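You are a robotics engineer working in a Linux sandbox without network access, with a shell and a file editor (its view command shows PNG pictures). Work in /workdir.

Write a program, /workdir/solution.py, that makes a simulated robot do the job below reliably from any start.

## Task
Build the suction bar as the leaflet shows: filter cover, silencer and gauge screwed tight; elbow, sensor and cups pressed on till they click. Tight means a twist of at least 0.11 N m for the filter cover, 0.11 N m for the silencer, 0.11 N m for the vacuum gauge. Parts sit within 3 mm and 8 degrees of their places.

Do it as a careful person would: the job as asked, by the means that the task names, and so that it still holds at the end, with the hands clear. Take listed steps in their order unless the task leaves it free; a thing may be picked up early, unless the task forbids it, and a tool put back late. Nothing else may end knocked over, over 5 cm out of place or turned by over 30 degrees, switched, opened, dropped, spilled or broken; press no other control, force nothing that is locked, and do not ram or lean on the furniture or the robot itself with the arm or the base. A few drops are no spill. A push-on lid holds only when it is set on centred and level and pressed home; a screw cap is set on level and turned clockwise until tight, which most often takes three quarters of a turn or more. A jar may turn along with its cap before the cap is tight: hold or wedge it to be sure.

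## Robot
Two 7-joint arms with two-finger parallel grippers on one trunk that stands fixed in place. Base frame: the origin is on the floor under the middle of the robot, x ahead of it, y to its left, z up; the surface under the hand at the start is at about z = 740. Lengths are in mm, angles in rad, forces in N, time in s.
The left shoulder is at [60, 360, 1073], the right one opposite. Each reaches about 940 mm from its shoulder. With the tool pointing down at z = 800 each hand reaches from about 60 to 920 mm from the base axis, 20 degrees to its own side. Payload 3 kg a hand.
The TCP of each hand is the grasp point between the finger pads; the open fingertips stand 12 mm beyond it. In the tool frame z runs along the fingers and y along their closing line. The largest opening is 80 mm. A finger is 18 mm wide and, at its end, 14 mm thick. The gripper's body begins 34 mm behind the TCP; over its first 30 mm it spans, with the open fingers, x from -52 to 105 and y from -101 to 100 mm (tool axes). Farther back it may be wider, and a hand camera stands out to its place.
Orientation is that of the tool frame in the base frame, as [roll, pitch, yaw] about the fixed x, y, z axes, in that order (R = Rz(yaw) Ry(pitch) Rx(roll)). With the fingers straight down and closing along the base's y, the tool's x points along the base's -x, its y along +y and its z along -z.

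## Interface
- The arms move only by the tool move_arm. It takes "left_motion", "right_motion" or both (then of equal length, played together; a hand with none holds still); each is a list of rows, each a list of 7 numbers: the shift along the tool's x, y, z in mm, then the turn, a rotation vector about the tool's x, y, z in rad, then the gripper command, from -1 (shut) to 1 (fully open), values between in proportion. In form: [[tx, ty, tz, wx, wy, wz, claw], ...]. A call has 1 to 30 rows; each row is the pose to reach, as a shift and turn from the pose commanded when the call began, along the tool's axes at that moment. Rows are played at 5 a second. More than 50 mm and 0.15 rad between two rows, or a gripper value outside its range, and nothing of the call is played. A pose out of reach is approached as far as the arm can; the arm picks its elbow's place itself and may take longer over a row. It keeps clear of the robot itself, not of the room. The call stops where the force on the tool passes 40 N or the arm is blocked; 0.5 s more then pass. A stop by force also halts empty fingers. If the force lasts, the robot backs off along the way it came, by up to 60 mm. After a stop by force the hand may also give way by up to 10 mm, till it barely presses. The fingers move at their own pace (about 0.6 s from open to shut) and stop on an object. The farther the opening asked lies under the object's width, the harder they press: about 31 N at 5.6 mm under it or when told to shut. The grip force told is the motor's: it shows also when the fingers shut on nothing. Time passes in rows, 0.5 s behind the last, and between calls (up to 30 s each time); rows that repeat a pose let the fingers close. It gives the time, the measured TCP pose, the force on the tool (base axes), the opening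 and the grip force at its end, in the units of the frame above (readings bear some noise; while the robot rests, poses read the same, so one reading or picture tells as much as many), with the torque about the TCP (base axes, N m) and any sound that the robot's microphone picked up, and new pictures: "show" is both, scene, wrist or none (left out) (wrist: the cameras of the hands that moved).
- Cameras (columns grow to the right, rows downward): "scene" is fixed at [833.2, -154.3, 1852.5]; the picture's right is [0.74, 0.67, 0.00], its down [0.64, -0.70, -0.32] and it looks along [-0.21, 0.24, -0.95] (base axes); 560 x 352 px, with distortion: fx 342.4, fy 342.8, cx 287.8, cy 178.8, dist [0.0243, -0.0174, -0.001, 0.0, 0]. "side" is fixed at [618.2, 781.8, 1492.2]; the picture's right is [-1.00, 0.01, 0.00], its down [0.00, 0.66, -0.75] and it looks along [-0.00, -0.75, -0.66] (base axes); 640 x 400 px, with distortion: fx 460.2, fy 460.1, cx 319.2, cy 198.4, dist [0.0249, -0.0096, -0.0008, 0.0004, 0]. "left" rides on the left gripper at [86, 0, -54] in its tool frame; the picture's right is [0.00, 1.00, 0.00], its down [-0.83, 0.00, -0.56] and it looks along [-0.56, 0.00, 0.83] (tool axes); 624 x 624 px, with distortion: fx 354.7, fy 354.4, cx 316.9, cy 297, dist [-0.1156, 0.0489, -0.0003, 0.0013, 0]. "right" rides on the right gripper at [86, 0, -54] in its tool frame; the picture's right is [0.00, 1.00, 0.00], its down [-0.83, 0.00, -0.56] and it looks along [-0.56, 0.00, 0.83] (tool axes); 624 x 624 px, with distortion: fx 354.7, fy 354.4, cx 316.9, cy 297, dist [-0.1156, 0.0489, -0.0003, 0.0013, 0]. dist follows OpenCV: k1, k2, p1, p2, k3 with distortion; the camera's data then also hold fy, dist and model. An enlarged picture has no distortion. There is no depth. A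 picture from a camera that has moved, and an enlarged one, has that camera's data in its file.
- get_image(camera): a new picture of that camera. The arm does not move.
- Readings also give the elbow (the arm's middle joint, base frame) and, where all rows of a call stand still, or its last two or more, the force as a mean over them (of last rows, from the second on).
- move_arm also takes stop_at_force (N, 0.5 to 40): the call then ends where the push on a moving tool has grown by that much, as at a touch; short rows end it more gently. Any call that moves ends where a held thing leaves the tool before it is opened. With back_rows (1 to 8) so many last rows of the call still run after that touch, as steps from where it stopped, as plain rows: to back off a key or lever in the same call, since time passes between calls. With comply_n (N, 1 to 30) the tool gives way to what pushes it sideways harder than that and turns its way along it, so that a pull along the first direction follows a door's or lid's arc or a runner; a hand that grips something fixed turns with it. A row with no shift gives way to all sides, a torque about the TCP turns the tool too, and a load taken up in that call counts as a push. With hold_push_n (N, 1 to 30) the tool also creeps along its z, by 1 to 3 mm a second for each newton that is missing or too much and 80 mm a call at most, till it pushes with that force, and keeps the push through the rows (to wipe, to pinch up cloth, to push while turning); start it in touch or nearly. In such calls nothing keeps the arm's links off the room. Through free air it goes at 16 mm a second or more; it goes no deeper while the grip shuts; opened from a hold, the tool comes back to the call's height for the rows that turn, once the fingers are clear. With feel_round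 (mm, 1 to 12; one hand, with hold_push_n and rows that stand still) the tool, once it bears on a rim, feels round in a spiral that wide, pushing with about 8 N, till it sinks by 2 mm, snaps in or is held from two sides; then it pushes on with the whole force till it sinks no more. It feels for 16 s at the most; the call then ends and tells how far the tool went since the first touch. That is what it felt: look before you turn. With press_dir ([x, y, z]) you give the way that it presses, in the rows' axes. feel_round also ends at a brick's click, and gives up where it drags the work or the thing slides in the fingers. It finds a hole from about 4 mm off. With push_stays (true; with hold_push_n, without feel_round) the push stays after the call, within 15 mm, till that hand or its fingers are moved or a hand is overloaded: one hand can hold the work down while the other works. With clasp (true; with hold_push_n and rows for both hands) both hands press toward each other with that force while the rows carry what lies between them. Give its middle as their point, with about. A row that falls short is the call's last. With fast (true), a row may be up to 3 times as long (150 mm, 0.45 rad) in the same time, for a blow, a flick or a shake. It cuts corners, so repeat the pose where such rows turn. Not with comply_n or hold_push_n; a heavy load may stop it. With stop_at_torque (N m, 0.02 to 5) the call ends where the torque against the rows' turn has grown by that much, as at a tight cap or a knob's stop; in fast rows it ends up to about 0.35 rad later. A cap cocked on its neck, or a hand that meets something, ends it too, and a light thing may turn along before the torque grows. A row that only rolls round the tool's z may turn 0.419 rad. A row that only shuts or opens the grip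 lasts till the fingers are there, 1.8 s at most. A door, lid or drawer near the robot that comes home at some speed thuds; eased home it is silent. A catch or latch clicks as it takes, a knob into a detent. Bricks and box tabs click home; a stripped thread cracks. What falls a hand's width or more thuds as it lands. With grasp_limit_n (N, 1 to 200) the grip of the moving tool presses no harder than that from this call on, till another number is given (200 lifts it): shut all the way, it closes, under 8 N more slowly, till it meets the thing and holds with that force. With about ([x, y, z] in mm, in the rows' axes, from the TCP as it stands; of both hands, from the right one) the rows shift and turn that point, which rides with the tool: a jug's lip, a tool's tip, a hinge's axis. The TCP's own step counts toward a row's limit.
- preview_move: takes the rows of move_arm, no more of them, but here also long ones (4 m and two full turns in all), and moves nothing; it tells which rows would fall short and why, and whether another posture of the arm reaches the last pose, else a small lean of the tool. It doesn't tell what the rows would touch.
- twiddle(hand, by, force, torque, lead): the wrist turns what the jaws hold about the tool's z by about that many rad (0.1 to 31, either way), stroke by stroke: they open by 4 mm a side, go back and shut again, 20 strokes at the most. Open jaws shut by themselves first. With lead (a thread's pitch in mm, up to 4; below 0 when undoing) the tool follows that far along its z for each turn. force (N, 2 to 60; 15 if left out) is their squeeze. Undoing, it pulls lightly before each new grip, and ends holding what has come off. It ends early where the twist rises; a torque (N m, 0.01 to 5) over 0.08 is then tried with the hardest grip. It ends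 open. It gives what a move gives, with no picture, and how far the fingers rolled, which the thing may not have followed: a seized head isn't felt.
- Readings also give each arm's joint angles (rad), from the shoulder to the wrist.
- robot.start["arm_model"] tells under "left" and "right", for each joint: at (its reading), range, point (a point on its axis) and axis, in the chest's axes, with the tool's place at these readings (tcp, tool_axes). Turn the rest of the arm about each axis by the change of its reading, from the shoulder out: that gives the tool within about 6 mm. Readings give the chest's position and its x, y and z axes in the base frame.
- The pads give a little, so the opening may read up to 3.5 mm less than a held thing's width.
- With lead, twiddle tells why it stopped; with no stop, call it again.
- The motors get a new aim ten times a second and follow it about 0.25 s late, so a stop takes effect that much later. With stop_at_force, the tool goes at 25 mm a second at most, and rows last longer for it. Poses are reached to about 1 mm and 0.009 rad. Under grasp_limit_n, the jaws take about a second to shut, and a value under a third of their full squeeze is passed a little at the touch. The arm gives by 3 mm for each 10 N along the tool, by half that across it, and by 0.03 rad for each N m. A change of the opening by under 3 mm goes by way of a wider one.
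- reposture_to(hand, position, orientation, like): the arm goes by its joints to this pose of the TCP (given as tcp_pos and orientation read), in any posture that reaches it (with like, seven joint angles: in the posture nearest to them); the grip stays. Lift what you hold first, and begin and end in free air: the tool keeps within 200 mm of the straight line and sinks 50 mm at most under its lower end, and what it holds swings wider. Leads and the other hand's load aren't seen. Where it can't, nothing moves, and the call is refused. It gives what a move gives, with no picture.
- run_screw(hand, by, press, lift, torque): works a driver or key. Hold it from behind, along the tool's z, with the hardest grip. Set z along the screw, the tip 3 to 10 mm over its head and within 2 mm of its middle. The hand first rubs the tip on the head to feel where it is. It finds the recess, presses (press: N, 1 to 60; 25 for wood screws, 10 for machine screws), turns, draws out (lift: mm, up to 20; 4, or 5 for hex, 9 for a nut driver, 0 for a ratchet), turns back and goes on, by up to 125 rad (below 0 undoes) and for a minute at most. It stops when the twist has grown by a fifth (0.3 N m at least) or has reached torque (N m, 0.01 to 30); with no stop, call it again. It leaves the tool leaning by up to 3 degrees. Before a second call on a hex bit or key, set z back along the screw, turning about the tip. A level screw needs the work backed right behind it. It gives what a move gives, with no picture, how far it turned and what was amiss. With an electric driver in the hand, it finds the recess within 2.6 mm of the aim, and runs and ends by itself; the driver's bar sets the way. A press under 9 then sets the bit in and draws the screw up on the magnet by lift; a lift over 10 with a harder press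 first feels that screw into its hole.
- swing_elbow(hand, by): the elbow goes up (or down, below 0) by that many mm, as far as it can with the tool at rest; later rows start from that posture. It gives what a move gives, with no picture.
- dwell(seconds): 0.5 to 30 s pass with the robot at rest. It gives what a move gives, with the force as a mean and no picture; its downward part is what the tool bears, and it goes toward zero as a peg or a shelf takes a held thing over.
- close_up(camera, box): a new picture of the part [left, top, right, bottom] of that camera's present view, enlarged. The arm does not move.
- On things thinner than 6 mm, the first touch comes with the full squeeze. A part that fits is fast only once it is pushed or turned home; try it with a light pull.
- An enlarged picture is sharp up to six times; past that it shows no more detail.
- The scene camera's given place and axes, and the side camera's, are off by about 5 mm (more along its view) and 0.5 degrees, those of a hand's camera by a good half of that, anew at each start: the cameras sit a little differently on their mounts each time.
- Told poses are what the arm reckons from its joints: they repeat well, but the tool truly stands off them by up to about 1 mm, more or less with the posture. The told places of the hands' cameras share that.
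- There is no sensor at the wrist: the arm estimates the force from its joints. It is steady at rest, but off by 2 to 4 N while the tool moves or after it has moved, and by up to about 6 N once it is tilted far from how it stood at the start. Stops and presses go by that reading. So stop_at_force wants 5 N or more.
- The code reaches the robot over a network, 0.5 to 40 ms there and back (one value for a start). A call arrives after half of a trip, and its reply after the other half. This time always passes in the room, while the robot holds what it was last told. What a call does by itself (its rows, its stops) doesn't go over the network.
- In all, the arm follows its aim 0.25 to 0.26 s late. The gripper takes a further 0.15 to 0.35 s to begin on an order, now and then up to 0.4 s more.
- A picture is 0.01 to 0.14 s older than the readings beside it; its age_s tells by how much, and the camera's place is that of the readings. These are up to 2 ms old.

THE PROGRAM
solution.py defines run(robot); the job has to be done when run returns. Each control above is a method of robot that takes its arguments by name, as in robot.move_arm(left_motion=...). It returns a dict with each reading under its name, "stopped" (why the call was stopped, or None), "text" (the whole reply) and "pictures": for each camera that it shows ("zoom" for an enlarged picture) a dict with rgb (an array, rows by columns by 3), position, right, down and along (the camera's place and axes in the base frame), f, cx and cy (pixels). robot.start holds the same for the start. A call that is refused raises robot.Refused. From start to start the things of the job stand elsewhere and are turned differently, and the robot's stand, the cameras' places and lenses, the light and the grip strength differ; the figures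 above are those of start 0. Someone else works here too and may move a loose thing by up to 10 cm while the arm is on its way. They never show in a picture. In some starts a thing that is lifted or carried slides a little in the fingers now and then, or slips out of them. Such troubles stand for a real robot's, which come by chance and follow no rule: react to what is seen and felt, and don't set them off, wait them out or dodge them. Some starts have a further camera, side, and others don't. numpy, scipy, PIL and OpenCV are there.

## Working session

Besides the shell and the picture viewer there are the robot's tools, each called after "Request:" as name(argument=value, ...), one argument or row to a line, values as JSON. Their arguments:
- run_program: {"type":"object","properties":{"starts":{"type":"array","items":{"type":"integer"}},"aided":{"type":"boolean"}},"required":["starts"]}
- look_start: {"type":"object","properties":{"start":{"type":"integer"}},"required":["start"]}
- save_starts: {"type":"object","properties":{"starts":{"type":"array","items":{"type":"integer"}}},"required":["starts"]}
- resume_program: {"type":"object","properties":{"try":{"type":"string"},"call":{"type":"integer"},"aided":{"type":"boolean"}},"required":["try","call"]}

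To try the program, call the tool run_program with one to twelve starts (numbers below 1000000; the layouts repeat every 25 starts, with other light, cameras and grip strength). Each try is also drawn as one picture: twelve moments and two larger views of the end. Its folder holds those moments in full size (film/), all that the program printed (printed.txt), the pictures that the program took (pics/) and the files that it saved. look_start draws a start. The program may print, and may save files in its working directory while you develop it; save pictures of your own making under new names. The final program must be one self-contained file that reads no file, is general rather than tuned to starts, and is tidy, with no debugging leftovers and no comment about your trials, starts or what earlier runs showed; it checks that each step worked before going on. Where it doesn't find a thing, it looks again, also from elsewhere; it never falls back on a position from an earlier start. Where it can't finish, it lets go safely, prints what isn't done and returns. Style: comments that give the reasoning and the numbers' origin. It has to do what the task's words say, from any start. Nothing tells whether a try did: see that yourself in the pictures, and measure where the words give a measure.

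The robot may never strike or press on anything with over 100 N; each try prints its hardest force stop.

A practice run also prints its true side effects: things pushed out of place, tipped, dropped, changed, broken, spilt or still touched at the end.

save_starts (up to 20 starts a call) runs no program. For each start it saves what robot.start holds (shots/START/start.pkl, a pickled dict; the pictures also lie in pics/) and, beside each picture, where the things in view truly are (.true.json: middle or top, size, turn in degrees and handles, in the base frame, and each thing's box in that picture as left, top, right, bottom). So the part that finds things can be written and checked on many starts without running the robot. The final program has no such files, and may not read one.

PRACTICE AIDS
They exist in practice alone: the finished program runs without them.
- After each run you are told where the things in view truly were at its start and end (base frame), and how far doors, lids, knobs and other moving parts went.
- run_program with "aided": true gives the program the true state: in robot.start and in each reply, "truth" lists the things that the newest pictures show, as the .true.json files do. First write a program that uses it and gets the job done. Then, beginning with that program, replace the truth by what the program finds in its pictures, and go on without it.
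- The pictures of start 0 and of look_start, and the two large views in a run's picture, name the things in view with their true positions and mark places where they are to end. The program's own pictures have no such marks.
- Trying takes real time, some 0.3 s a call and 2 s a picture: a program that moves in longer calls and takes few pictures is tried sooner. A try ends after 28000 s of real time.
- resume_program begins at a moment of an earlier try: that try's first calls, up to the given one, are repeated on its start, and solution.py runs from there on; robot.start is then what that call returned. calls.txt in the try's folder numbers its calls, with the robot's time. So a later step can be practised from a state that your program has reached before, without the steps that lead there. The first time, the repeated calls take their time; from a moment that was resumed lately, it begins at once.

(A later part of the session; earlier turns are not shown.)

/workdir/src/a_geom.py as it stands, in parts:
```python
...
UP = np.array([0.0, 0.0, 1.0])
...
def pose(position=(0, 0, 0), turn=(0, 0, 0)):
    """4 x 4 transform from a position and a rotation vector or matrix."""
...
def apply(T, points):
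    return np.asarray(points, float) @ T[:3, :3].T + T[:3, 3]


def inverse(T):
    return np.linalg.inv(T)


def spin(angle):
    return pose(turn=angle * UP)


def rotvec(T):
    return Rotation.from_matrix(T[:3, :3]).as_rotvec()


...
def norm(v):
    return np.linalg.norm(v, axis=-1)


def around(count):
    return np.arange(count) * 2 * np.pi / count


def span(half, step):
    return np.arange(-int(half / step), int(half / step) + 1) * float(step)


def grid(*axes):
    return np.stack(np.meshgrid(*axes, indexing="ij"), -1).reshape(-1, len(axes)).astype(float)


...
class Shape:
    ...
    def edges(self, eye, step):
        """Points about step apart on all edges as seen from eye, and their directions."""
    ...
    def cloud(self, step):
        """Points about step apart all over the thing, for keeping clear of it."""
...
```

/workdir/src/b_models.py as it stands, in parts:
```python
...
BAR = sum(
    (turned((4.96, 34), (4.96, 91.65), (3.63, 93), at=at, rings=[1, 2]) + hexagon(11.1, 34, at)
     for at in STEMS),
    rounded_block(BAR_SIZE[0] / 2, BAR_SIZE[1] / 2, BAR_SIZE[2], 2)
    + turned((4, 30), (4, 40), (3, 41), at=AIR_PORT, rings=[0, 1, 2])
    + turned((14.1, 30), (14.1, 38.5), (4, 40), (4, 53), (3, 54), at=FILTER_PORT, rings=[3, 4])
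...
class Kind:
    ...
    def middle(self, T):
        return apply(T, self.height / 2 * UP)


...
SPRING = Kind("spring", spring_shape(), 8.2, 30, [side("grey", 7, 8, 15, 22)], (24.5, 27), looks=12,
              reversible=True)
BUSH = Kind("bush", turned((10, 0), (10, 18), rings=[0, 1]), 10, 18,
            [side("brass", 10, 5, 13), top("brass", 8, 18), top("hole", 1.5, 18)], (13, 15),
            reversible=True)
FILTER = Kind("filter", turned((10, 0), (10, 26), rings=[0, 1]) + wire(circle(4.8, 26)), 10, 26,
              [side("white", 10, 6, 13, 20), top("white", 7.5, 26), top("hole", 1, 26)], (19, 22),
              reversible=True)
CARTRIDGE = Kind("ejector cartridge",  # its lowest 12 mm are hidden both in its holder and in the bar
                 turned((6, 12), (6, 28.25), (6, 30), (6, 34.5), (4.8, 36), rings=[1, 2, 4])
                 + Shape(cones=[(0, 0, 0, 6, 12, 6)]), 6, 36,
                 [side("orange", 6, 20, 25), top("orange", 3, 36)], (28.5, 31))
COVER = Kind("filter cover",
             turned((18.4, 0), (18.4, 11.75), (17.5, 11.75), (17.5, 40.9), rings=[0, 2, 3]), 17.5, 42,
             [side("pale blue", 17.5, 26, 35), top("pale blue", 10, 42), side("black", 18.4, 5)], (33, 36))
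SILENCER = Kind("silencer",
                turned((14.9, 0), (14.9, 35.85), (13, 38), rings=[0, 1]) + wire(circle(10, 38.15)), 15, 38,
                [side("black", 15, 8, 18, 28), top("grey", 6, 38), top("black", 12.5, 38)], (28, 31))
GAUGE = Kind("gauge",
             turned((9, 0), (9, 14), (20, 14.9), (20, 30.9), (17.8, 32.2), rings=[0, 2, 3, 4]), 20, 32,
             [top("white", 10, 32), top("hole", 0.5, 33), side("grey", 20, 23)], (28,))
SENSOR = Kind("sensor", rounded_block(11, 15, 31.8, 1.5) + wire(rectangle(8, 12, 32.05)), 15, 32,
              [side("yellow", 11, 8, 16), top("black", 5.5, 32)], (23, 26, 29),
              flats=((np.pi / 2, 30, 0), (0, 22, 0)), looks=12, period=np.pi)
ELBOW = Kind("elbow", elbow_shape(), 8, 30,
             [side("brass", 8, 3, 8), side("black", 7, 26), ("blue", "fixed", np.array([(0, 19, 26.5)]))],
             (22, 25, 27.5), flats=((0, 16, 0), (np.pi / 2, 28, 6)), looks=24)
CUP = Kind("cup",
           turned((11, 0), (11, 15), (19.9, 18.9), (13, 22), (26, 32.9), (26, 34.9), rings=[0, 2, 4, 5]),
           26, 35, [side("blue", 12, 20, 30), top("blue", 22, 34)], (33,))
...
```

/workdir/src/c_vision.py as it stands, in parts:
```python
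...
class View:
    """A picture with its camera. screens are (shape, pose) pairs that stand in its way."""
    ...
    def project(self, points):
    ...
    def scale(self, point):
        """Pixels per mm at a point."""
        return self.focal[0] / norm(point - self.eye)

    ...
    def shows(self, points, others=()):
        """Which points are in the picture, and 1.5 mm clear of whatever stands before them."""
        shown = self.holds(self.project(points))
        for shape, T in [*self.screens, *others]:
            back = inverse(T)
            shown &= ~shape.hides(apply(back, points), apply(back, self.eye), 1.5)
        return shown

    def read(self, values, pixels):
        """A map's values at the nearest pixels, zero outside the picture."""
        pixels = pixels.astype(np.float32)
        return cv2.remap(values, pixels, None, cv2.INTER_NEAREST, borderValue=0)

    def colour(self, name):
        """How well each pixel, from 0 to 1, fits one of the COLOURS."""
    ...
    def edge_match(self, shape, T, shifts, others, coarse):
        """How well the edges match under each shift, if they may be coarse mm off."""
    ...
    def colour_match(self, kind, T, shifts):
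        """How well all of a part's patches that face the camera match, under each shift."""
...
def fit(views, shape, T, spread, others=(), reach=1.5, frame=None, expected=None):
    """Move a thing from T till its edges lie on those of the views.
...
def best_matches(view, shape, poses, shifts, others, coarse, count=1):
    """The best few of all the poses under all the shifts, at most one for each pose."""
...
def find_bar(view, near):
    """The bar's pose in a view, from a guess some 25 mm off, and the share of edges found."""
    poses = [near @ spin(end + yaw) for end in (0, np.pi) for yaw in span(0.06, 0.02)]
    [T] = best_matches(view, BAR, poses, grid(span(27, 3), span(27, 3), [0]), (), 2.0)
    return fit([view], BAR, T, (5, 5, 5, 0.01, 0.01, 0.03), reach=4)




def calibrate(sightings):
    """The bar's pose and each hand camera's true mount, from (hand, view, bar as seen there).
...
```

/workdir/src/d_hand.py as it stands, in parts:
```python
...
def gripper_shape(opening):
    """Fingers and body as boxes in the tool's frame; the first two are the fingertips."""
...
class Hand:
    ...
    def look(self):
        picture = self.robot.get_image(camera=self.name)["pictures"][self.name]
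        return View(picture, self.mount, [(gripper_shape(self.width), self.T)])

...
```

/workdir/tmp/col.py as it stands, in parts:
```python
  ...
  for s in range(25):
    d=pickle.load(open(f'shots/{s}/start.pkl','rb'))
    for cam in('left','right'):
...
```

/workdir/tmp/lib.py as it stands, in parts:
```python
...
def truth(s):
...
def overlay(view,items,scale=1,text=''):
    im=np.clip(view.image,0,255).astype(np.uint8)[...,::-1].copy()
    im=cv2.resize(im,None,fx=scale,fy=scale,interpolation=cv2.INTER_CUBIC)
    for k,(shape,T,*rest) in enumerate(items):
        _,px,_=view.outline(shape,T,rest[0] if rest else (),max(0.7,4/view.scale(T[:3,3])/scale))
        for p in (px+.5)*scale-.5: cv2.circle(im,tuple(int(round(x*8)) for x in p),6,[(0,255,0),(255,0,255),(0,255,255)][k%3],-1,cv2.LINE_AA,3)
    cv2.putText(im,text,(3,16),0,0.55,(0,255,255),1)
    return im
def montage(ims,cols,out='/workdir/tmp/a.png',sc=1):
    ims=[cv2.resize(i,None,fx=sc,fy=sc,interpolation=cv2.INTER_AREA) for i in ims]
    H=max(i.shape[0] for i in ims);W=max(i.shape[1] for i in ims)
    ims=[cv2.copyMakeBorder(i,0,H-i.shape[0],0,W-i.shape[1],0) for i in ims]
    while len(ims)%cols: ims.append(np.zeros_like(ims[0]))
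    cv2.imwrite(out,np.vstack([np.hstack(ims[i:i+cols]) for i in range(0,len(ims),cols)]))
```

```bash
cd /workdir && cat > tmp/t1.py <<'EOF'
exec(open('/workdir/tmp/lib.py').read())
ims=[];M={}
for s in (1,5,9,13,16,22):
  log=pickle.load(open(f'runs/010_start{s}/survey.pkl','rb'));Q=[];S=[]
  for e in log:
    v=View(e['pic'],screens=[(gripper_shape(e['w']),e['T'])])
    T,q=find_bar(v,pose([800,60,740])); Q.append((q,v.grain))
    S.append((e['hand'],v,T))
    if q<.6: ims.append(overlay(v,[(BAR,T)],text=f'{s} {q:.2f}')); print(T[:3,3])
  print(s,np.array(Q).T)
  bar,m=calibrate(S);M[s]=m
  res=[apply(v.told@m[h]@inverse(v.T)@T,[0,0,40])-apply(bar,[0,0,40]) for h,v,T in S]
  print(s,bar[:3,3],rotvec(bar)[2].round(4),*[np.r_[x[:3,3],rotvec(x)*1000] for x in m.values()],'res',np.sqrt(np.mean(np.square(res),0)))
pickle.dump(M,open('tmp/mounts.pkl','wb'))
montage(ims[:3],3,sc=.8)
EOF
python tmp/t1.py
```

```text
1 [[0.8  0.85 0.8  0.78 0.74 0.82 0.85 0.86 0.78 0.77]
 [0.77 0.86 0.97 0.88 0.94 0.87 0.95 0.99 1.1  0.98]]
1 [809.54  50.39 740.31] 0.0024 [ 0.81  0.08 -1.33 -0.89  1.61 -0.84] [ 0.54 -0.59  2.8   1.9  -1.18  0.32] res [0.53 0.59 0.21]
5 [[0.8  0.82 0.78 0.78 0.71 0.81 0.82 0.83 0.75 0.74]
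 [0.93 1.   1.14 1.11 1.07 0.64 0.71 0.75 0.78 0.74]]
5 [809.67  50.81 739.35] 0.0024 [-0.05 -1.66 -3.32 -0.47 -2.03  0.76] [-1.75 -3.11 -2.02  1.54 -0.3   1.82] res [0.29 0.59 0.24]
9 [[0.78 0.81 0.72 0.77 0.71 0.74 0.78 0.77 0.69 0.71]
 [1.26 1.31 1.52 1.39 1.39 0.75 0.78 0.92 0.88 0.81]]
9 [809.9   50.26 739.55] 0.0024 [-1.44 -0.49  0.84 -1.81  1.43 -6.86] [ 0.08 -2.39  1.97 -0.42 -0.32 -8.75] res [0.71 0.39 0.27]
[807.58  48.75 738.81]
13 [[0.77 0.83 0.48 0.77 0.75 0.76 0.79 0.71 0.71 0.73]
 [0.76 0.79 0.89 0.89 0.91 0.94 1.   1.08 1.13 1.01]]
13 [809.95  49.61 738.82] -0.0004 [-1.5   0.99 -0.46 -4.63  6.26 -1.45] [-1.65  0.54  3.   -0.19 -1.4  -5.67] res [0.59 0.53 0.71]
16 [[0.84 0.85 0.85 0.81 0.77 0.78 0.82 0.81 0.74 0.76]
 [0.74 0.77 0.88 0.9  0.84 0.78 0.81 0.87 0.89 0.9 ]]
16 [810.71  49.6  738.49] -0.0034 [-1.37  1.45 -1.82 -1.66 -0.28  0.36] [-1.69  0.4  -1.66  1.96 -4.04 -2.22] res [0.78 0.44 0.15]
22 [[0.81 0.84 0.84 0.8  0.75 0.76 0.82 0.8  0.73 0.74]
 [0.82 0.9  1.03 0.94 0.98 0.54 0.59 0.67 0.76 0.62]]
22 [810.92  49.11 738.45] -0.0035 [ 1.03 -0.31 -0.62 -0.45  0.43  7.04] [ 1.68 -0.58 -4.24 -1.69  0.39  0.89] res [0.8  0.61 0.63]
```

View /workdir/tmp/a.png

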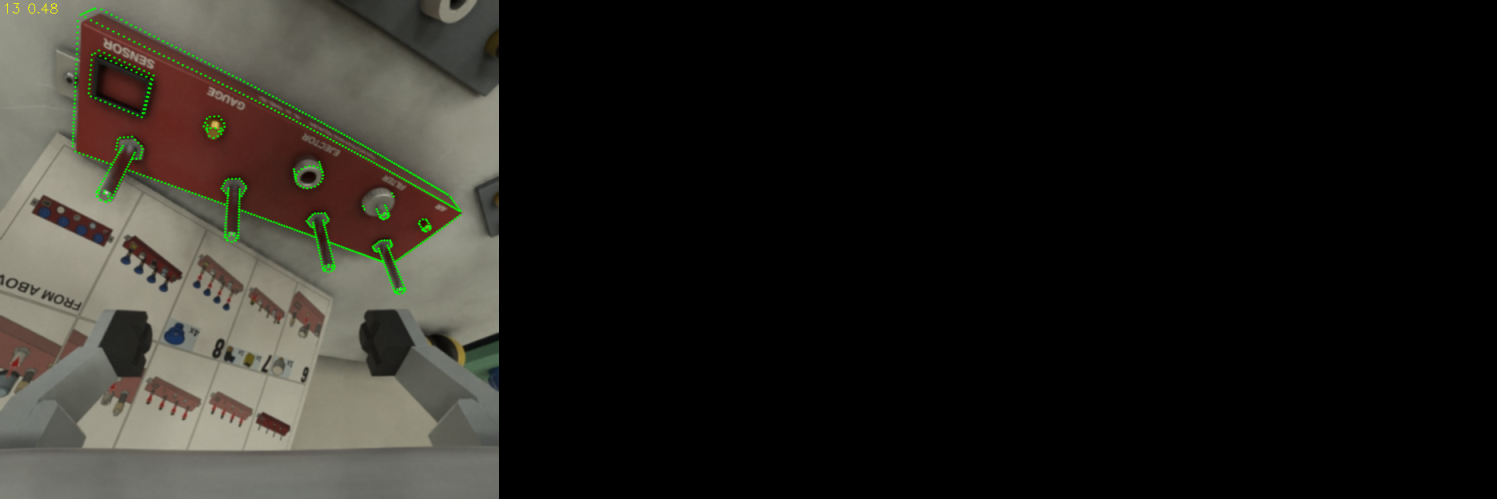

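```bash
cd /workdir && cat > tmp/t3.py <<'EOF'
exec(open('/workdir/tmp/lib.py').read())
R=[]
for s in range(25):
    t=truth(s)
    cups=np.array([c for n,c,a in t if n=='cup']); b=np.array([c for n,c,a in t if n in('bush','spring')])
    d=norm(np.maximum([913,370]-cups[:,:2]*[1,-1],0))
    R.append((d.min(),s)); print(s,cups[:,:2].round().astype(int).tolist(),round(d.min()),'| far bush',b[np.argmax(norm(b[:,:2]-[60,360]))][:2])
ims=[]
x,y=np.arange(1150,450,-1.6),np.arange(650,-650,-1.6)
for _,s in sorted(R)[:4]:
    d=pickle.load(open(f'shots/{s}/start.pkl','rb'))
    v=View(d['pictures']['scene'])
    P=grid(x,y,[780]).reshape(len(x),len(y),3)
    im=cv2.remap(d['pictures']['scene']['rgb'],v.project(P).astype(np.float32),None,cv2.INTER_CUBIC)[...,::-1].copy()
    cv2.putText(im,str(s),(3,16),0,0.55,(0,255,255),1); ims.append(im)
montage(ims,2)
EOF
python tmp/t3.py
```

```text
0 [[676, -230], [755, -272], [639, -299], [718, -341]] 186 | far bush [753. 341.]
1 [[754, -227], [842, -207], [771, -303], [859, -283]] 102 | far bush [895. 323.]
2 [[674, -244], [764, -239], [678, -322], [768, -317]] 154 | far bush [798. 367.]
3 [[814, -215], [898, -248], [785, -288], [869, -320]] 67 | far bush [838. 363.]
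4 [[677, -195], [764, -219], [656, -270], [743, -294]] 186 | far bush [877. 319.]
5 [[829, -242], [919, -243], [828, -320], [918, -321]] 49 | far bush [784. 359.]
6 [[750, -213], [837, -234], [732, -289], [820, -310]] 111 | far bush [821. 366.]
7 [[836, -223], [925, -217], [841, -301], [931, -295]] 75 | far bush [886. 323.]
8 [[735, -259], [825, -253], [741, -337], [830, -331]] 92 | far bush [809. 341.]
9 [[781, -219], [871, -221], [780, -297], [870, -299]] 83 | far bush [797. 376.]
10 [[657, -243], [747, -242], [658, -321], [748, -320]] 172 | far bush [903. 307.]
11 [[668, -234], [757, -242], [661, -312], [750, -320]] 170 | far bush [859. 363.]
12 [[710, -245], [794, -277], [682, -318], [766, -350]] 148 | far bush [820. 368.]
13 [[791, -261], [880, -275], [779, -339], [868, -352]] 48 | far bush [750. 322.]
14 [[745, -232], [832, -255], [725, -308], [813, -330]] 108 | far bush [768. 308.]
15 [[780, -212], [868, -232], [763, -288], [851, -308]] 88 | far bush [894. 367.]
16 [[838, -263], [928, -260], [841, -341], [931, -338]] 32 | far bush [752. 327.]
17 [[779, -191], [862, -224], [750, -263], [833, -297]] 108 | far bush [831. 368.]
18 [[702, -199], [789, -222], [682, -275], [769, -298]] 161 | far bush [894. 312.]
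19 [[742, -238], [815, -291], [697, -301], [770, -354]] 126 | far bush [887. 311.]
20 [[798, -216], [881, -251], [768, -287], [851, -322]] 78 | far bush [828. 348.]
21 [[676, -245], [764, -266], [659, -321], [746, -342]] 169 | far bush [815. 388.]
22 [[710, -282], [782, -228], [757, -344], [829, -290]] 116 | far bush [869. 353.]
23 [[686, -252], [776, -256], [683, -330], [773, -334]] 145 | far bush [774. 376.]
24 [[708, -206], [798, -210], [704, -284], [794, -288]] 145 | far bush [908. 345.]
```

View /workdir/tmp/a.png

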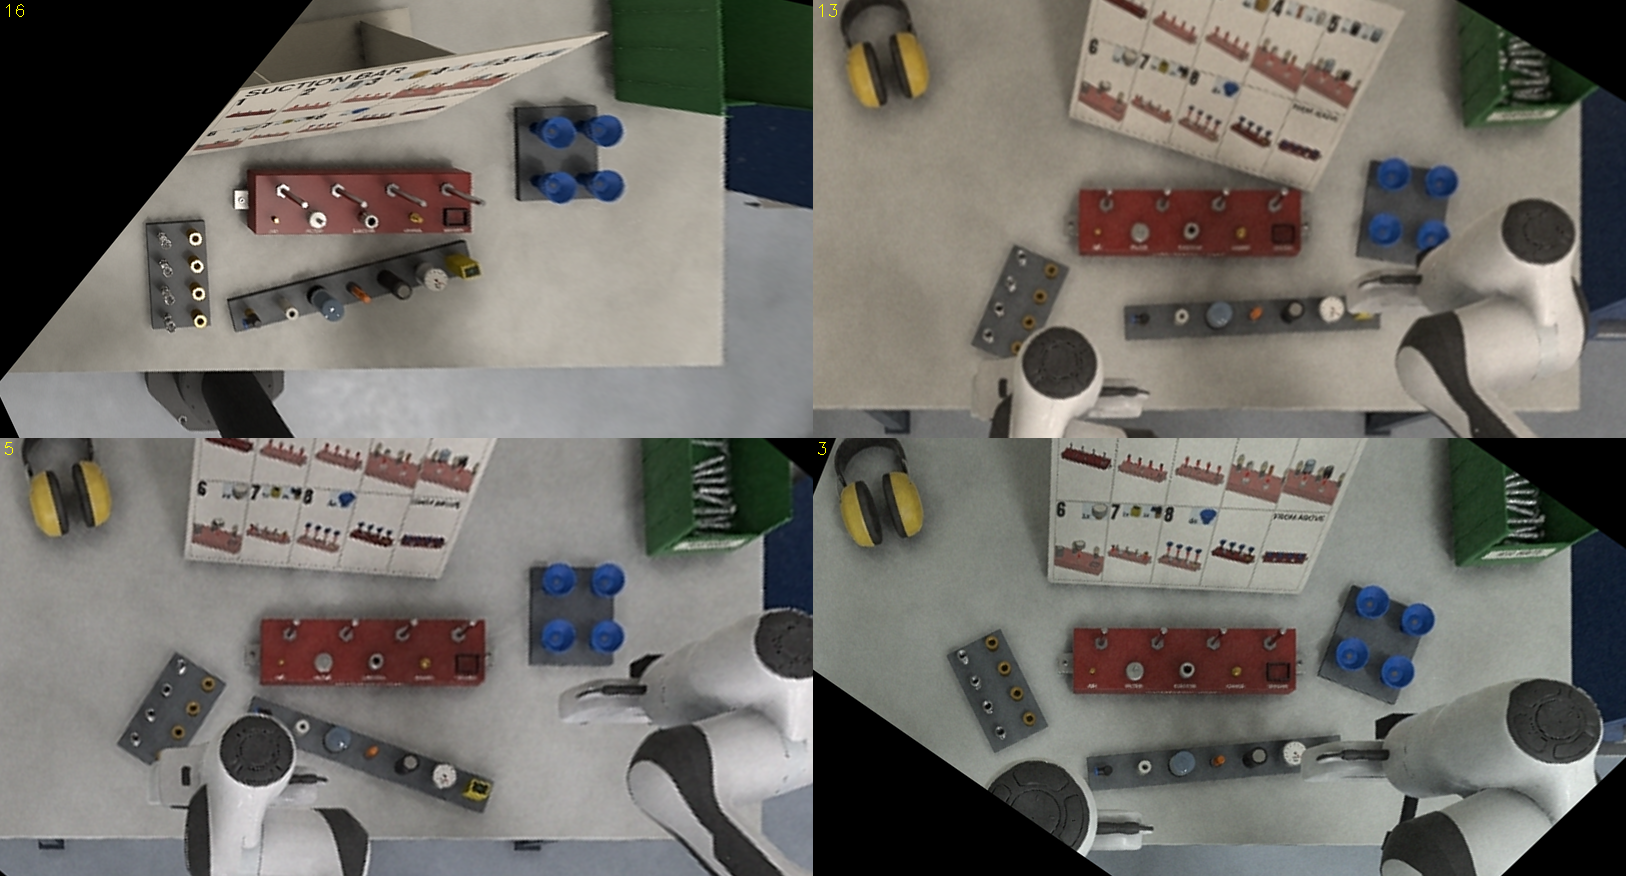

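```bash
cd /workdir && cat >> src/c_vision.py <<'EOF'


def spot_parts(view, kind, rests, centre, radius, others=()):
    """Parts of a kind that lie in one of the rests within radius of centre: (merit, pose), best first."""
    shifts = grid(span(15, 1.5), span(15, 1.5), [0])
    tiles = grid(span(radius + 14, 30), span(radius + 14, 30), [0]) + (*centre[:2], 0)
    middles = tiles + kind.middle(rests[0])
    # Only where its most telling colour shows nearby is it worth matching a part's edges.
    size = int((kind.height + 40) * np.median(view.scale(middles)))
    nearby = cv2.dilate(cv2.blur(view.colour(kind.patches[0][0]), (3, 3)), np.ones((size, size)))
    hints = view.read(nearby, view.project(middles)[None])[0]
    guesses = []
    for tile, rest in itertools.product(tiles[hints > 0.3], rests):
        T = pose(tile) @ rest
        match = view.colour_match(kind, T, shifts)
        if match.max() > 0.25:
            match *= view.edge_match(kind.shape, T, shifts, others, 0.8)
            guesses.append((match.max(), pose(shifts[match.argmax()]) @ T))
    guesses.sort(key=lambda pair: -pair[0])
    found = []
    while guesses and guesses[0][0] > 0.06 and len(found) < 8:
        place = kind.middle(guesses[0][1])
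        here = [T for _, T in guesses if norm(kind.middle(T) - place) < 15]
        guesses = [guess for guess in guesses if norm(kind.middle(guess[1]) - place) >= 15]
        found.append(max((examine(view, kind, T, others) for T in here[:3]), key=lambda pair: pair[0]))
    return sorted(found, key=lambda pair: -pair[0])


def examine(view, kind, T, others):
    """Fit a part that rests on something level near T. Gives its merit, from 0 to 1, and its pose."""
    T, quality = fit([view], kind.shape, T, (3, 3, 0.1, 0.002, 0.002, 0.3), others)
    eye = apply(inverse(T), view.eye)
    shown = view.shows(apply(T, kind.shape.edges(eye, 2)[0]), others).mean()
    still = np.zeros((1, 3))
    return (view.colour_match(kind, T, still)[0] * max(0, view.edge_match(kind.shape, T, still, others, 0.4)[0]) * min(1, shown / 0.8) ** 2, T, quality,view.colour_match(kind, T, still)[0])
EOF
python - <<'EOF'
s=open('/workdir/src/c_vision.py').read()
s=s.replace('''    [T] = best_matches(view, BAR, poses, grid(span(27, 3), span(27, 3), [0]), (), 2.0)
    return fit([view], BAR, T, (5, 5, 5, 0.01, 0.01, 0.03), reach=4)
''','''    guesses = best_matches(view, BAR, poses, grid(span(27, 3), span(27, 3), [0]), (), 2.0, count=3)
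    poses = [T @ spin(yaw) for T in guesses for yaw in span(0.01, 0.01)]
    guesses = best_matches(view, BAR, poses, grid(span(6, 1.5), span(6, 1.5), span(4, 2)), (), 1.0, count=3)
    fits = [fit([view], BAR, T, (5, 5, 5, 0.01, 0.01, 0.03), reach=3) for T in guesses]
    return max(fits, key=lambda pair: pair[1])
''')
open('/workdir/src/c_vision.py','w').write(s)
EOF
cat > tmp/t4.py <<'EOF'
exec(open('/workdir/tmp/lib.py').read())
import collections
M=pickle.load(open('tmp/mounts.pkl','rb'))
K=dict(spring=SPRING,bush=BUSH,filter=FILTER,cartridge=CARTRIDGE,cover=COVER,silencer=SILENCER,gauge=GAUGE,sensor=SENSOR,elbow=ELBOW,cup=CUP)
R=collections.defaultdict(list);TT=collections.Counter()
for s in (1,5,9,13,16,22):
  log=pickle.load(open(f'runs/010_start{s}/survey.pkl','rb'));tr=truth(s)
  for e in log:
    if e['tag']!='survey': continue
    for z,p in enumerate([e['pic']]+e['zooms']):
      v=View(p,M[s][e['hand']],[(gripper_shape(e['w']),e['T'])])
      for n,k in K.items():
        if z and n!='spring': continue
        if n=='spring' and not e['zooms']: continue
        t=time.time()
        rests=[pose([0,0,748],a*k.period/2/np.pi*UP) for a in around(k.looks)]
        F=spot_parts(v,k,rests,e['T'][:3,3]+[80,0,0],270 if n!='spring' else 200,[(BAR,pose([810,50,740]))]);TT[n]+=time.time()-t
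        P=np.array([c for m,c,a in tr if m==n]);nn=n+'z'*z
        hit=set()
        for m,T,q,c in F:
            d=norm(P-T[:3,3])
            if d.min()<8: R[nn,'T'].append((m,q,c,d.min()));hit.add(d.argmin())
            else: R[nn,'F'].append((m,q,c,s,*T[:2,3]))
        for i,c in enumerate(P):
            if i not in hit and v.shows(apply(pose(c),k.shape.cloud(5)),[(BAR,pose([810,50,740]))]).all() and np.abs(c-e['T'][:3,3]-[80,0,0])[:2].max()<270: print('miss',s,nn,c)
for n in list(K)+['springz']:
    T=np.array(R[n,'T']);F=np.array(sorted(R[n,'F'])[::-1])
    print(n,len(T),round(TT[n]),'s true min/med',T.min(0)[:3],np.median(T,0),'maxd',T[:,3].max().round(1),'false',*F[:3])
EOF
time python tmp/t4.py
```

```text
miss 1 spring [837. 362. 748.]
miss 1 spring [882. 373. 748.]
miss 1 elbow [659.27 277.04 748.  ]
miss 5 spring [667. 433. 748.]
miss 9 spring [711. 406. 748.]
miss 13 spring [750. 322. 748.]
miss 16 spring [749. 379. 748.]
miss 16 elbow [616.45 229.18 748.  ]
miss 22 spring [723. 378. 748.]
miss 22 spring [813. 395. 748.]
miss 22 spring [859. 404. 748.]
spring 15 80 s true min/med [0.19 0.36 0.89] [0.23 0.47 1.   2.26] maxd 4.0 false [  0.29   0.27   1.    22.   687.91 163.57] [  0.28   0.32   1.     1.   646.67 219.47] [  0.26   0.29   1.     1.   633.65 304.84]
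bush 45 5 s true min/med [0.   0.73 0.  ] [0.75 0.82 1.   1.78] maxd 3.0 false [  0.21   0.39   0.56   1.   623.57 -75.36] [  0.17   0.4    0.55  16.   718.82 336.6 ] [   0.17    0.47    0.56    5.    593.63 -113.87]
filter 17 23 s true min/med [0.65 0.75 0.88] [0.84 0.82 0.96 1.31] maxd 1.9 false [  0.35   0.29   0.91  16.   615.36 158.9 ] [  0.32   0.36   0.84  13.   608.05 308.84] [  0.31   0.38   0.98   1.   983.22 218.63]
cartridge 15 1 s true min/med [0.13 0.5  0.71] [0.66 0.69 1.   1.12] maxd 7.0 false [  0.07   0.49   0.51  22.   670.49  54.9 ] [  0.03   0.49   0.41   5.   785.16 -29.89] [  0.02   0.5    0.38   5.   784.57 -30.05]
cover 17 8 s true min/med [0.67 0.7  0.93] [0.77 0.78 1.   1.16] maxd 1.7 false [  0.11   0.29   0.56  22.   663.28  82.12] [   0.1     0.21    0.78   22.    772.5  -301.94] [   0.1     0.17    0.72    1.    823.34 -250.48]
silencer 13 11 s true min/med [0.62 0.61 0.9 ] [0.75 0.71 1.   1.12] maxd 2.0 false [  0.26   0.28   0.89   9.   715.21 -29.3 ] [  0.2    0.32   0.84   9.   686.29 -89.78] [   0.16    0.37    0.72    5.    608.64 -120.8 ]
gauge 15 33 s true min/med [0.47 0.5  0.84] [0.66 0.62 0.94 1.05] maxd 2.2 false [  0.25   0.23   0.97  16.   629.32 158.12] [  0.24   0.25   0.91  16.   623.65 166.29] [  0.21   0.32   0.85  22.   710.51 377.76]
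sensor 15 6 s true min/med [0.16 0.63 0.54] [0.79 0.86 1.   1.54] maxd 5.7 false [   0.14    0.36    0.59   22.    656.44 -109.69] [   0.13    0.37    0.75    9.    706.56 -106.42] [   0.13    0.31    0.81    9.    722.49 -121.9 ]
elbow 13 14 s true min/med [0.   0.52 0.  ] [0.52 0.59 0.89 1.62] maxd 2.3 false [  0.11   0.46   0.24   1.   623.23 -73.23] [  0.09   0.38   0.27  13.   646.24 312.23] [  0.09   0.43   0.21   1.   621.32 -88.3 ]
cup 42 7 s true min/med [0.02 0.25 0.43] [0.71 0.7  1.   1.06] maxd 7.5 false [   0.14    0.31    0.75   22.    815.82 -267.72] [   0.13    0.29    0.59    5.    890.05 -317.92] [   0.13    0.16    0.9     1.    809.73 -581.58]
springz 17 0 s true min/med [0.31 0.47 0.86] [0.36 0.58 1.   1.75] maxd 3.8 false [  0.22   0.29   1.     1.   646.75 219.69] [  0.2    0.23   1.     1.   634.61 304.38] [  0.19   0.23   1.    16.   628.4  261.23]
real	3m7.874s
user	3m10.902s
sys	0m5.004s
```

```bash
cd /workdir && cat > tmp/t5.py <<'EOF'
exec(open('/workdir/tmp/lib.py').read())
M=pickle.load(open('tmp/mounts.pkl','rb'))
sift=cv2.SIFT_create(contrastThreshold=0.02);ims=[]
for s in (1,13,16):
  log=pickle.load(open(f'runs/010_start{s}/survey.pkl','rb'))
  V=[View(e['pic'],M[s][e['hand']]) for e in log]
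  F=[sift.detectAndCompute(cv2.cvtColor(e['pic']['rgb'],cv2.COLOR_RGB2GRAY),None) for e in log]
  def ray(v,p):
    K=np.array([[v.focal[0],0,v.centre[0]],[0,v.focal[1],v.centre[1]],[0,0,1]])
    u=cv2.undistortPoints(np.array([[p]],float),K,np.array(v.distortion,float))[0,0]; d=v.T[:3,:3]@[*u,1]; return d/norm(d)
  P=[]
  for i,j in itertools.combinations(range(len(V)),2):
    for a,b in cv2.BFMatcher().knnMatch(F[i][1],F[j][1],k=2):
      if a.distance<.75*b.distance:
        d1,d2=ray(V[i],F[i][0][a.queryIdx].pt),ray(V[j],F[j][0][a.trainIdx].pt)
        t=np.linalg.lstsq(np.c_[d1,-d2],V[j].eye-V[i].eye,rcond=None)[0]
        p,q=V[i].eye+t[0]*d1,V[j].eye+t[1]*d2
        if norm(p-q)<1.5 and t.min()>0 and d1@d2<.97 and 865<p[0]<1150 and -250<p[1]<350 and p[2]>750: P.append((p+q)/2)
  P=np.array(P);A=np.c_[np.ones(len(P)),P[:,1]-50,P[:,2]-740]
  c=least_squares(lambda c:A@c-P[:,0],[900,0,.5],loss='cauchy',f_scale=2).x
  yaw=-np.arctan(c[1]);tilt=np.arctan(c[2]*np.cos(yaw));print(s,len(P),c,np.degrees([yaw,tilt]),np.median(abs(A@c-P[:,0])))
  L=pose([c[0],50,740],yaw*UP)@pose(turn=[0,tilt,0])
  h,y=np.arange(380,-20,-1.),np.arange(300,-300,-1.)
  G=apply(L,grid(h,y,[0])[:,::-1]).reshape(len(h),len(y),3)
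  d=pickle.load(open(f'shots/{s}/start.pkl','rb'))['pictures']
  for v in (V[2],V[7],View(d['scene'])):
    im=cv2.remap(v.image,v.project(G).astype(np.float32),None,cv2.INTER_CUBIC).clip(0,255).astype(np.uint8)[...,::-1].copy()
    for k in range(0,600,50): im[:6,k]=255; 
    for k in range(30,400,50): im[k,:6]=255
    ims.append(im)
montage(ims,3)
EOF
python tmp/t5.py
```

```text
1 595 [941.06  -0.08   0.58] [ 4.65 30.24] 0.9136868397697526
13 998 [924.45   0.31   0.59] [-17.17  29.59] 1.1248103723524423
16 627 [926.12  -0.15   0.58] [ 8.74 29.73] 1.005868646062254
```

View /workdir/tmp/a.png

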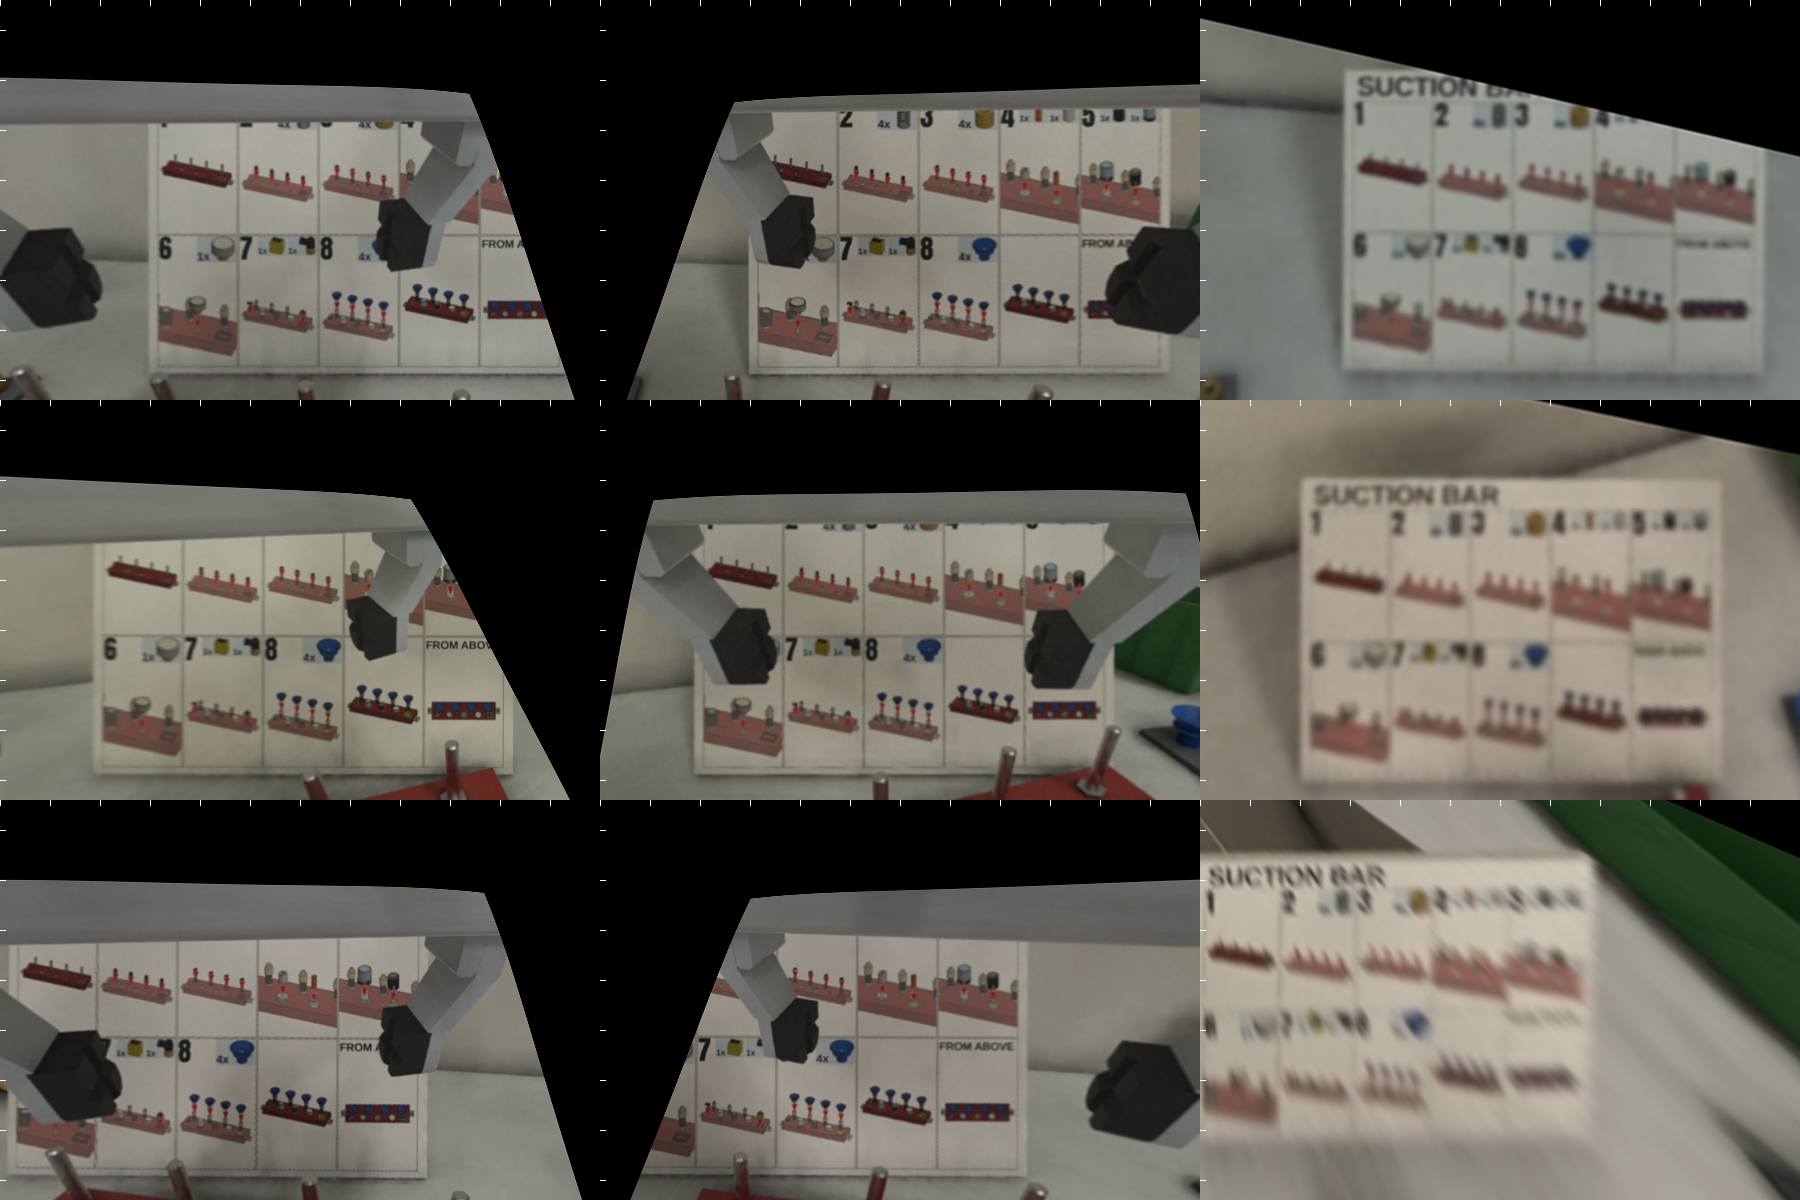

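```bash
cd /workdir && python - <<'EOF'
import pickle,numpy as np
C=[]
for s in range(25):
    d=pickle.load(open(f'shots/{s}/start.pkl','rb'))
    C.append([*d['chest position'],d['chest axes'][0][1],*d['left_tcp_pos'],*d['right_tcp_pos'],*np.abs(d['left_orientation']),d['left_gripper_width']])
np.set_printoptions(precision=3,suppress=True,linewidth=170)
print(np.min(C,0));print(np.max(C,0));print(d.keys())
EOF
grep -n -i "stop\|heard\|left the\|slip" runs/007_start0/printed.txt runs/008_start0/printed.txt | cut -c1-260 | head -30; tail -5 runs/008_start0/calls.txt | cut -c1-300; ls runs/010_start1/pics | head -5; cat runs/010_start1/pics/*zoom*.json | head -c 900
```

```text
[  -0.3     -0.1   1072.8     -0.     326.4    262.5   1027.1    406.2   -210.6   1018.8      3.14     0.       3.139   79.9  ]
[   0.2      0.2   1073.3      0.     578.     684.6   1124.6    688.3    -58.6   1120.2      3.142    0.002    3.142   80.1  ]
dict_keys(['stopped', 'text', 'clock', 'left_tcp_pos', 'left_orientation', 'left_contact_force', 'left_moment', 'left_gripper_width', 'left_gripper_force', 'left_joint angles', 'left_elbow', 'right_tcp_pos', 'right_orientation', 'right_contact_force', 'right_moment', 'right_gripper_width', 'right_gripper_force', 'right_joint angles', 'right_elbow', 'chest position', 'chest axes', 'pictures', 'arm_model'])
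runs/007_start0/printed.txt:9:bush (0, 0) t 36.3 [834.  185.8 845.2] [3.14, -0.002, -3.14] F [-1.1, -0.3, 0.6] M [-0.1, 0.17, 0.1] w 0.0 24.8 q4 0.855 ["stopped in row 1 (left hand): the force on the tool changed by as much as was asked; the commanded pose now
runs/007_start0/printed.txt:10:bush (0, 1) t 39.6 [834.1 187.  844.9] [3.138, -0.004, -3.136] F [0.2, 0.5, 0.1] M [-0.22, 0.03, -0.11] w 13.9 0.1 q4 0.852 ['stops so far: 1, the hardest at 40 N', 'stopped in row 1 (left hand): the force on the tool passed its 
runs/007_start0/printed.txt:11:bush (0, -1) t 43.2 [833.6 184.9 845.2] [-3.14, 0.0, -3.138] F [-0.2, 0.6, 0.8] M [-0.23, 0.06, 0.2] w 0.0 0.2 q4 0.867 ['stops so far: 1, the hardest at 40 N', "stopped in row 1 (left hand): the force on the tool changed by as m
runs/007_start0/printed.txt:12:bush (1, 0) t 46.8 [835.1 185.8 845.3] [-3.136, 0.004, 3.14] F [-0.3, 0.4, 1.5] M [-0.25, 0.05, 0.04] w 0.0 0.2 q4 0.857 ['stops so far: 1, the hardest at 40 N', "stopped in row 1 (left hand): the force on the tool changed by as 
runs/007_start0/printed.txt:13:bush (-1, 0) t 50.3 [832.7 185.9 845.2] [3.14, 0.0, 3.14] F [0.1, -0.2, -0.4] M [-0.22, 0.09, 0.04] w 0.0 0.1 q4 0.878 ['stops so far: 1, the hardest at 40 N', "stopped in row 1 (left hand): the force on the tool changed by as mu
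runs/007_start0/printed.txt:14:bush (0, 2) t 53.9 [833.1 188.2 845.3] [3.14, -0.002, 3.14] F [-0.9, 0.4, 0.8] M [-0.16, 0.09, 0.17] w 0.0 0.1 q4 0.874 ['stops so far: 1, the hardest at 40 N', "stopped in row 1 (left hand): the force on the tool changed by as m
runs/007_start0/printed.txt:15:bush (0, -2) t 58.0 [834.  184.1 845.2] [3.14, -0.002, 3.14] F [0.3, 0.1, 1.0] M [-0.15, 0.12, 0.16] w 0.0 0.1 q4 0.848 ['stops so far: 1, the hardest at 40 N', "stopped in row 1 (left hand): the force on the tool changed by as m
runs/007_start0/printed.txt:16:bush (2, 0) t 61.5 [835.9 185.3 845.5] [-3.136, 0.003, 3.14] F [0.1, 1.3, -0.3] M [-0.39, 0.19, 0.1] w 0.0 0.3 q4 0.845 ['stops so far: 1, the hardest at 40 N', "stopped in row 1 (left hand): the force on the tool changed by as m
runs/007_start0/printed.txt:17:bush (-2, 0) t 65.1 [831.7 185.8 845.6] [3.14, -0.001, 3.14] F [0.1, -0.5, -0.2] M [-0.15, 0.32, -0.03] w 0.0 0.0 q4 0.883 ['stops so far: 1, the hardest at 40 N', "stopped in row 1 (left hand): the force on the tool changed by a
runs/007_start0/printed.txt:18:bush (0, 3) t 68.6 [833.9 188.9 845.3] [3.14, -0.002, 3.14] F [1.2, -0.9, 0.7] M [0.09, 0.03, 0.0] w 0.0 0.0 q4 0.867 ['stops so far: 1, the hardest at 40 N', "stopped in row 1 (left hand): the force on the tool changed by as muc
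runs/007_start0/printed.txt:19:bush down t 72.1 [834.3 185.8 845.5] [3.141, 0.001, -3.14] F [0.0, 0.1, 0.2] M [-0.22, -0.11, 0.06] w 0.0 0.0 q4 0.864 ['stops so far: 1, the hardest at 40 N', "stopped in row 1 (left hand): the force on the tool changed by as mu
runs/007_start0/printed.txt:20:open t 73.2 [834.3 185.8 845.4] [3.141, 0.001, -3.14] F [0.1, 0.1, -0.3] M [-0.19, -0.11, 0.07] w 28.1 0.0 q4 0.864 ['stops so far: 1, the hardest at 40 N']
runs/007_start0/printed.txt:21:grip t 80.9 [679.7 157.7 771.5] [3.137, 0.0, 3.138] F [0.6, 0.3, -0.7] M [-0.17, 0.3, 0.16] w 19.4 30.5 q4 1.777 ['stops so far: 1, the hardest at 40 N']
runs/007_start0/printed.txt:22:hover0 t 85.5 [788.  132.  823.7] [-3.14, 0.0, 3.138] F [-0.9, 0.0, 0.1] M [-0.21, -0.12, 0.02] w 19.4 30.6 q4 1.168 ['stops so far: 1, the hardest at 40 N']
runs/007_start0/printed.txt:23:hover t 86.2 [787.8 132.1 822.3] [-3.14, -0.002, -3.136] F [-0.8, -0.4, 0.6] M [-0.17, -0.06, 0.07] w 19.4 31.0 q4 1.166 ['stops so far: 1, the hardest at 40 N']
runs/007_start0/printed.txt:24:filter down t 87.9 [787.6 131.5 803.5] [3.14, 0.002, 3.14] F [0.2, -1.1, 0.3] M [0.05, 0.11, 0.02] w 19.4 31.1 q4 1.155 ['stops so far: 1, the hardest at 40 N', "stopped in row 1 (left hand): the force on the tool changed by as m
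runs/007_start0/printed.txt:25:open t 89.0 [787.6 131.5 803.4] [3.14, 0.002, 3.14] F [0.6, -1.2, -0.3] M [0.08, 0.16, 0.03] w 28.2 0.1 q4 1.155 ['stops so far: 1, the hardest at 40 N']
runs/007_start0/printed.txt:26:grip t 96.4 [679.4  37.7 780.4] [3.141, -0.007, -3.136] F [0.5, 0.7, 0.1] M [-0.33, 0.19, 0.02] w 11.1 30.8 q4 1.55 ['stops so far: 1, the hardest at 40 N']
runs/007_start0/printed.txt:27:hover0 t 101.0 [787.7  50.  825.6] [3.141, 0.002, 3.138] F [0.8, -0.6, -1.0] M [-0.09, 0.02, 0.08] w 11.1 31.2 q4 0.89 ['stops so far: 1, the hardest at 40 N']
runs/007_start0/printed.txt:28:hover t 101.7 [787.5  50.3 826.7] [3.142, 0.002, -3.137] F [0.8, -0.6, -1.6] M [-0.04, 0.03, -0.03] w 11.1 31.1 q4 0.892 ['stops so far: 1, the hardest at 40 N']
runs/007_start0/printed.txt:29:cart down t 102.9 [787.8  49.7 818.2] [3.142, 0.002, -3.137] F [0.7, 0.3, -0.9] M [-0.09, 0.19, 0.05] w 11.1 31.0 q4 0.878 ['stops so far: 1, the hardest at 40 N', "stopped in row 1 (left hand): the force on the tool changed by a
runs/007_start0/printed.txt:30:open t 104.2 [788.5  50.4 817.9] [3.142, 0.002, -3.137] F [0.9, 0.7, -0.6] M [-0.17, 0.12, 0.03] w 20.1 0.0 q4 0.873 ['stops so far: 1, the hardest at 40 N']
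runs/007_start0/printed.txt:31:grip t 113.6 [680.1  97.4 785.3] [3.136, 0.005, -3.136] F [0.7, -0.4, -0.1] M [-0.07, 0.29, 0.06] w 34.3 31.3 q4 1.689 ['stops so far: 1, the hardest at 40 N']
runs/007_start0/printed.txt:32:hover0 t 118.0 [787.9 132.6 847.8] [3.142, -0.002, 3.138] F [0.1, 0.2, 0.5] M [-0.1, 0.1, 0.05] w 34.3 31.2 q4 1.171 ['stops so far: 1, the hardest at 40 N']
runs/007_start0/printed.txt:33:hover t 118.7 [788.4 131.6 846.5] [-3.142, -0.002, -3.136] F [0.4, -0.6, -0.1] M [-0.05, 0.23, -0.01] w 34.3 30.7 q4 1.166 ['stops so far: 1, the hardest at 40 N']
runs/007_start0/printed.txt:34:cover down t 121.1 [787.8 131.8 811.6] [-3.141, -0.002, 3.14] F [0.8, 0.1, 0.1] M [-0.03, 0.16, 0.1] w 34.3 31.0 q4 1.157 ['stops so far: 1, the hardest at 40 N', "stopped in row 2 (left hand): the force on the tool changed by as
runs/007_start0/printed.txt:35:tw t 140.1 [788.  132.  811.1] [3.14, 0.0, 2.307] F [-0.5, -0.6, 0.6] M [0.02, -0.2, 0.06] w 53.7 0.1 q4 1.159 ['stops so far: 1, the hardest at 40 N', 'fingers rolled: 3.997', 'strokes: 3']
runs/007_start0/printed.txt:36:tw t 159.8 [788.3 132.3 810.3] [3.14, -0.002, 1.461] F [0.4, 0.3, -0.9] M [-0.19, 0.28, -0.11] w 53.6 0.0 q4 1.154 ['stops so far: 1, the hardest at 40 N', 'fingers rolled: 3.997', 'strokes: 3']
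runs/007_start0/printed.txt:37:tw t 179.7 [788.2 132.2 809.2] [3.141, -0.007, 0.623] F [-0.2, -0.1, 0.2] M [-0.31, 0.05, 0.18] w 53.6 0.0 q4 1.15 ['stops so far: 1, the hardest at 40 N', 'fingers rolled: 3.997', 'strokes: 3']
runs/007_start0/printed.txt:38:tw t 198.5 [788.  132.  808.7] [-3.141, -0.002, -0.213] F [0.1, -0.2, -0.6] M [-0.21, -0.08, -0.12] w 53.6 0.0 q4 1.138 ['stops so far: 1, the hardest at 40 N', 'fingers rolled: 3.997', 'strokes: 2']
101 99.4 s move_arm
102 99.4 s get_image
103 99.4 s close_up
104 100.8 s move_arm
105 167.0 s twiddle
000_left.json
000_left.png
000_right.json
000_right.png
000_scene.json
{"position": [563.1, 309.5, 1027.5], "right": [-0.0088, 1.0, 0.0045], "down": [0.8257, 0.0048, 0.564], "along": [0.564, 0.0087, -0.8257], "f": 668.0, "cx": 317.0, "cy": 559.4, "age_s": 0.033}
```

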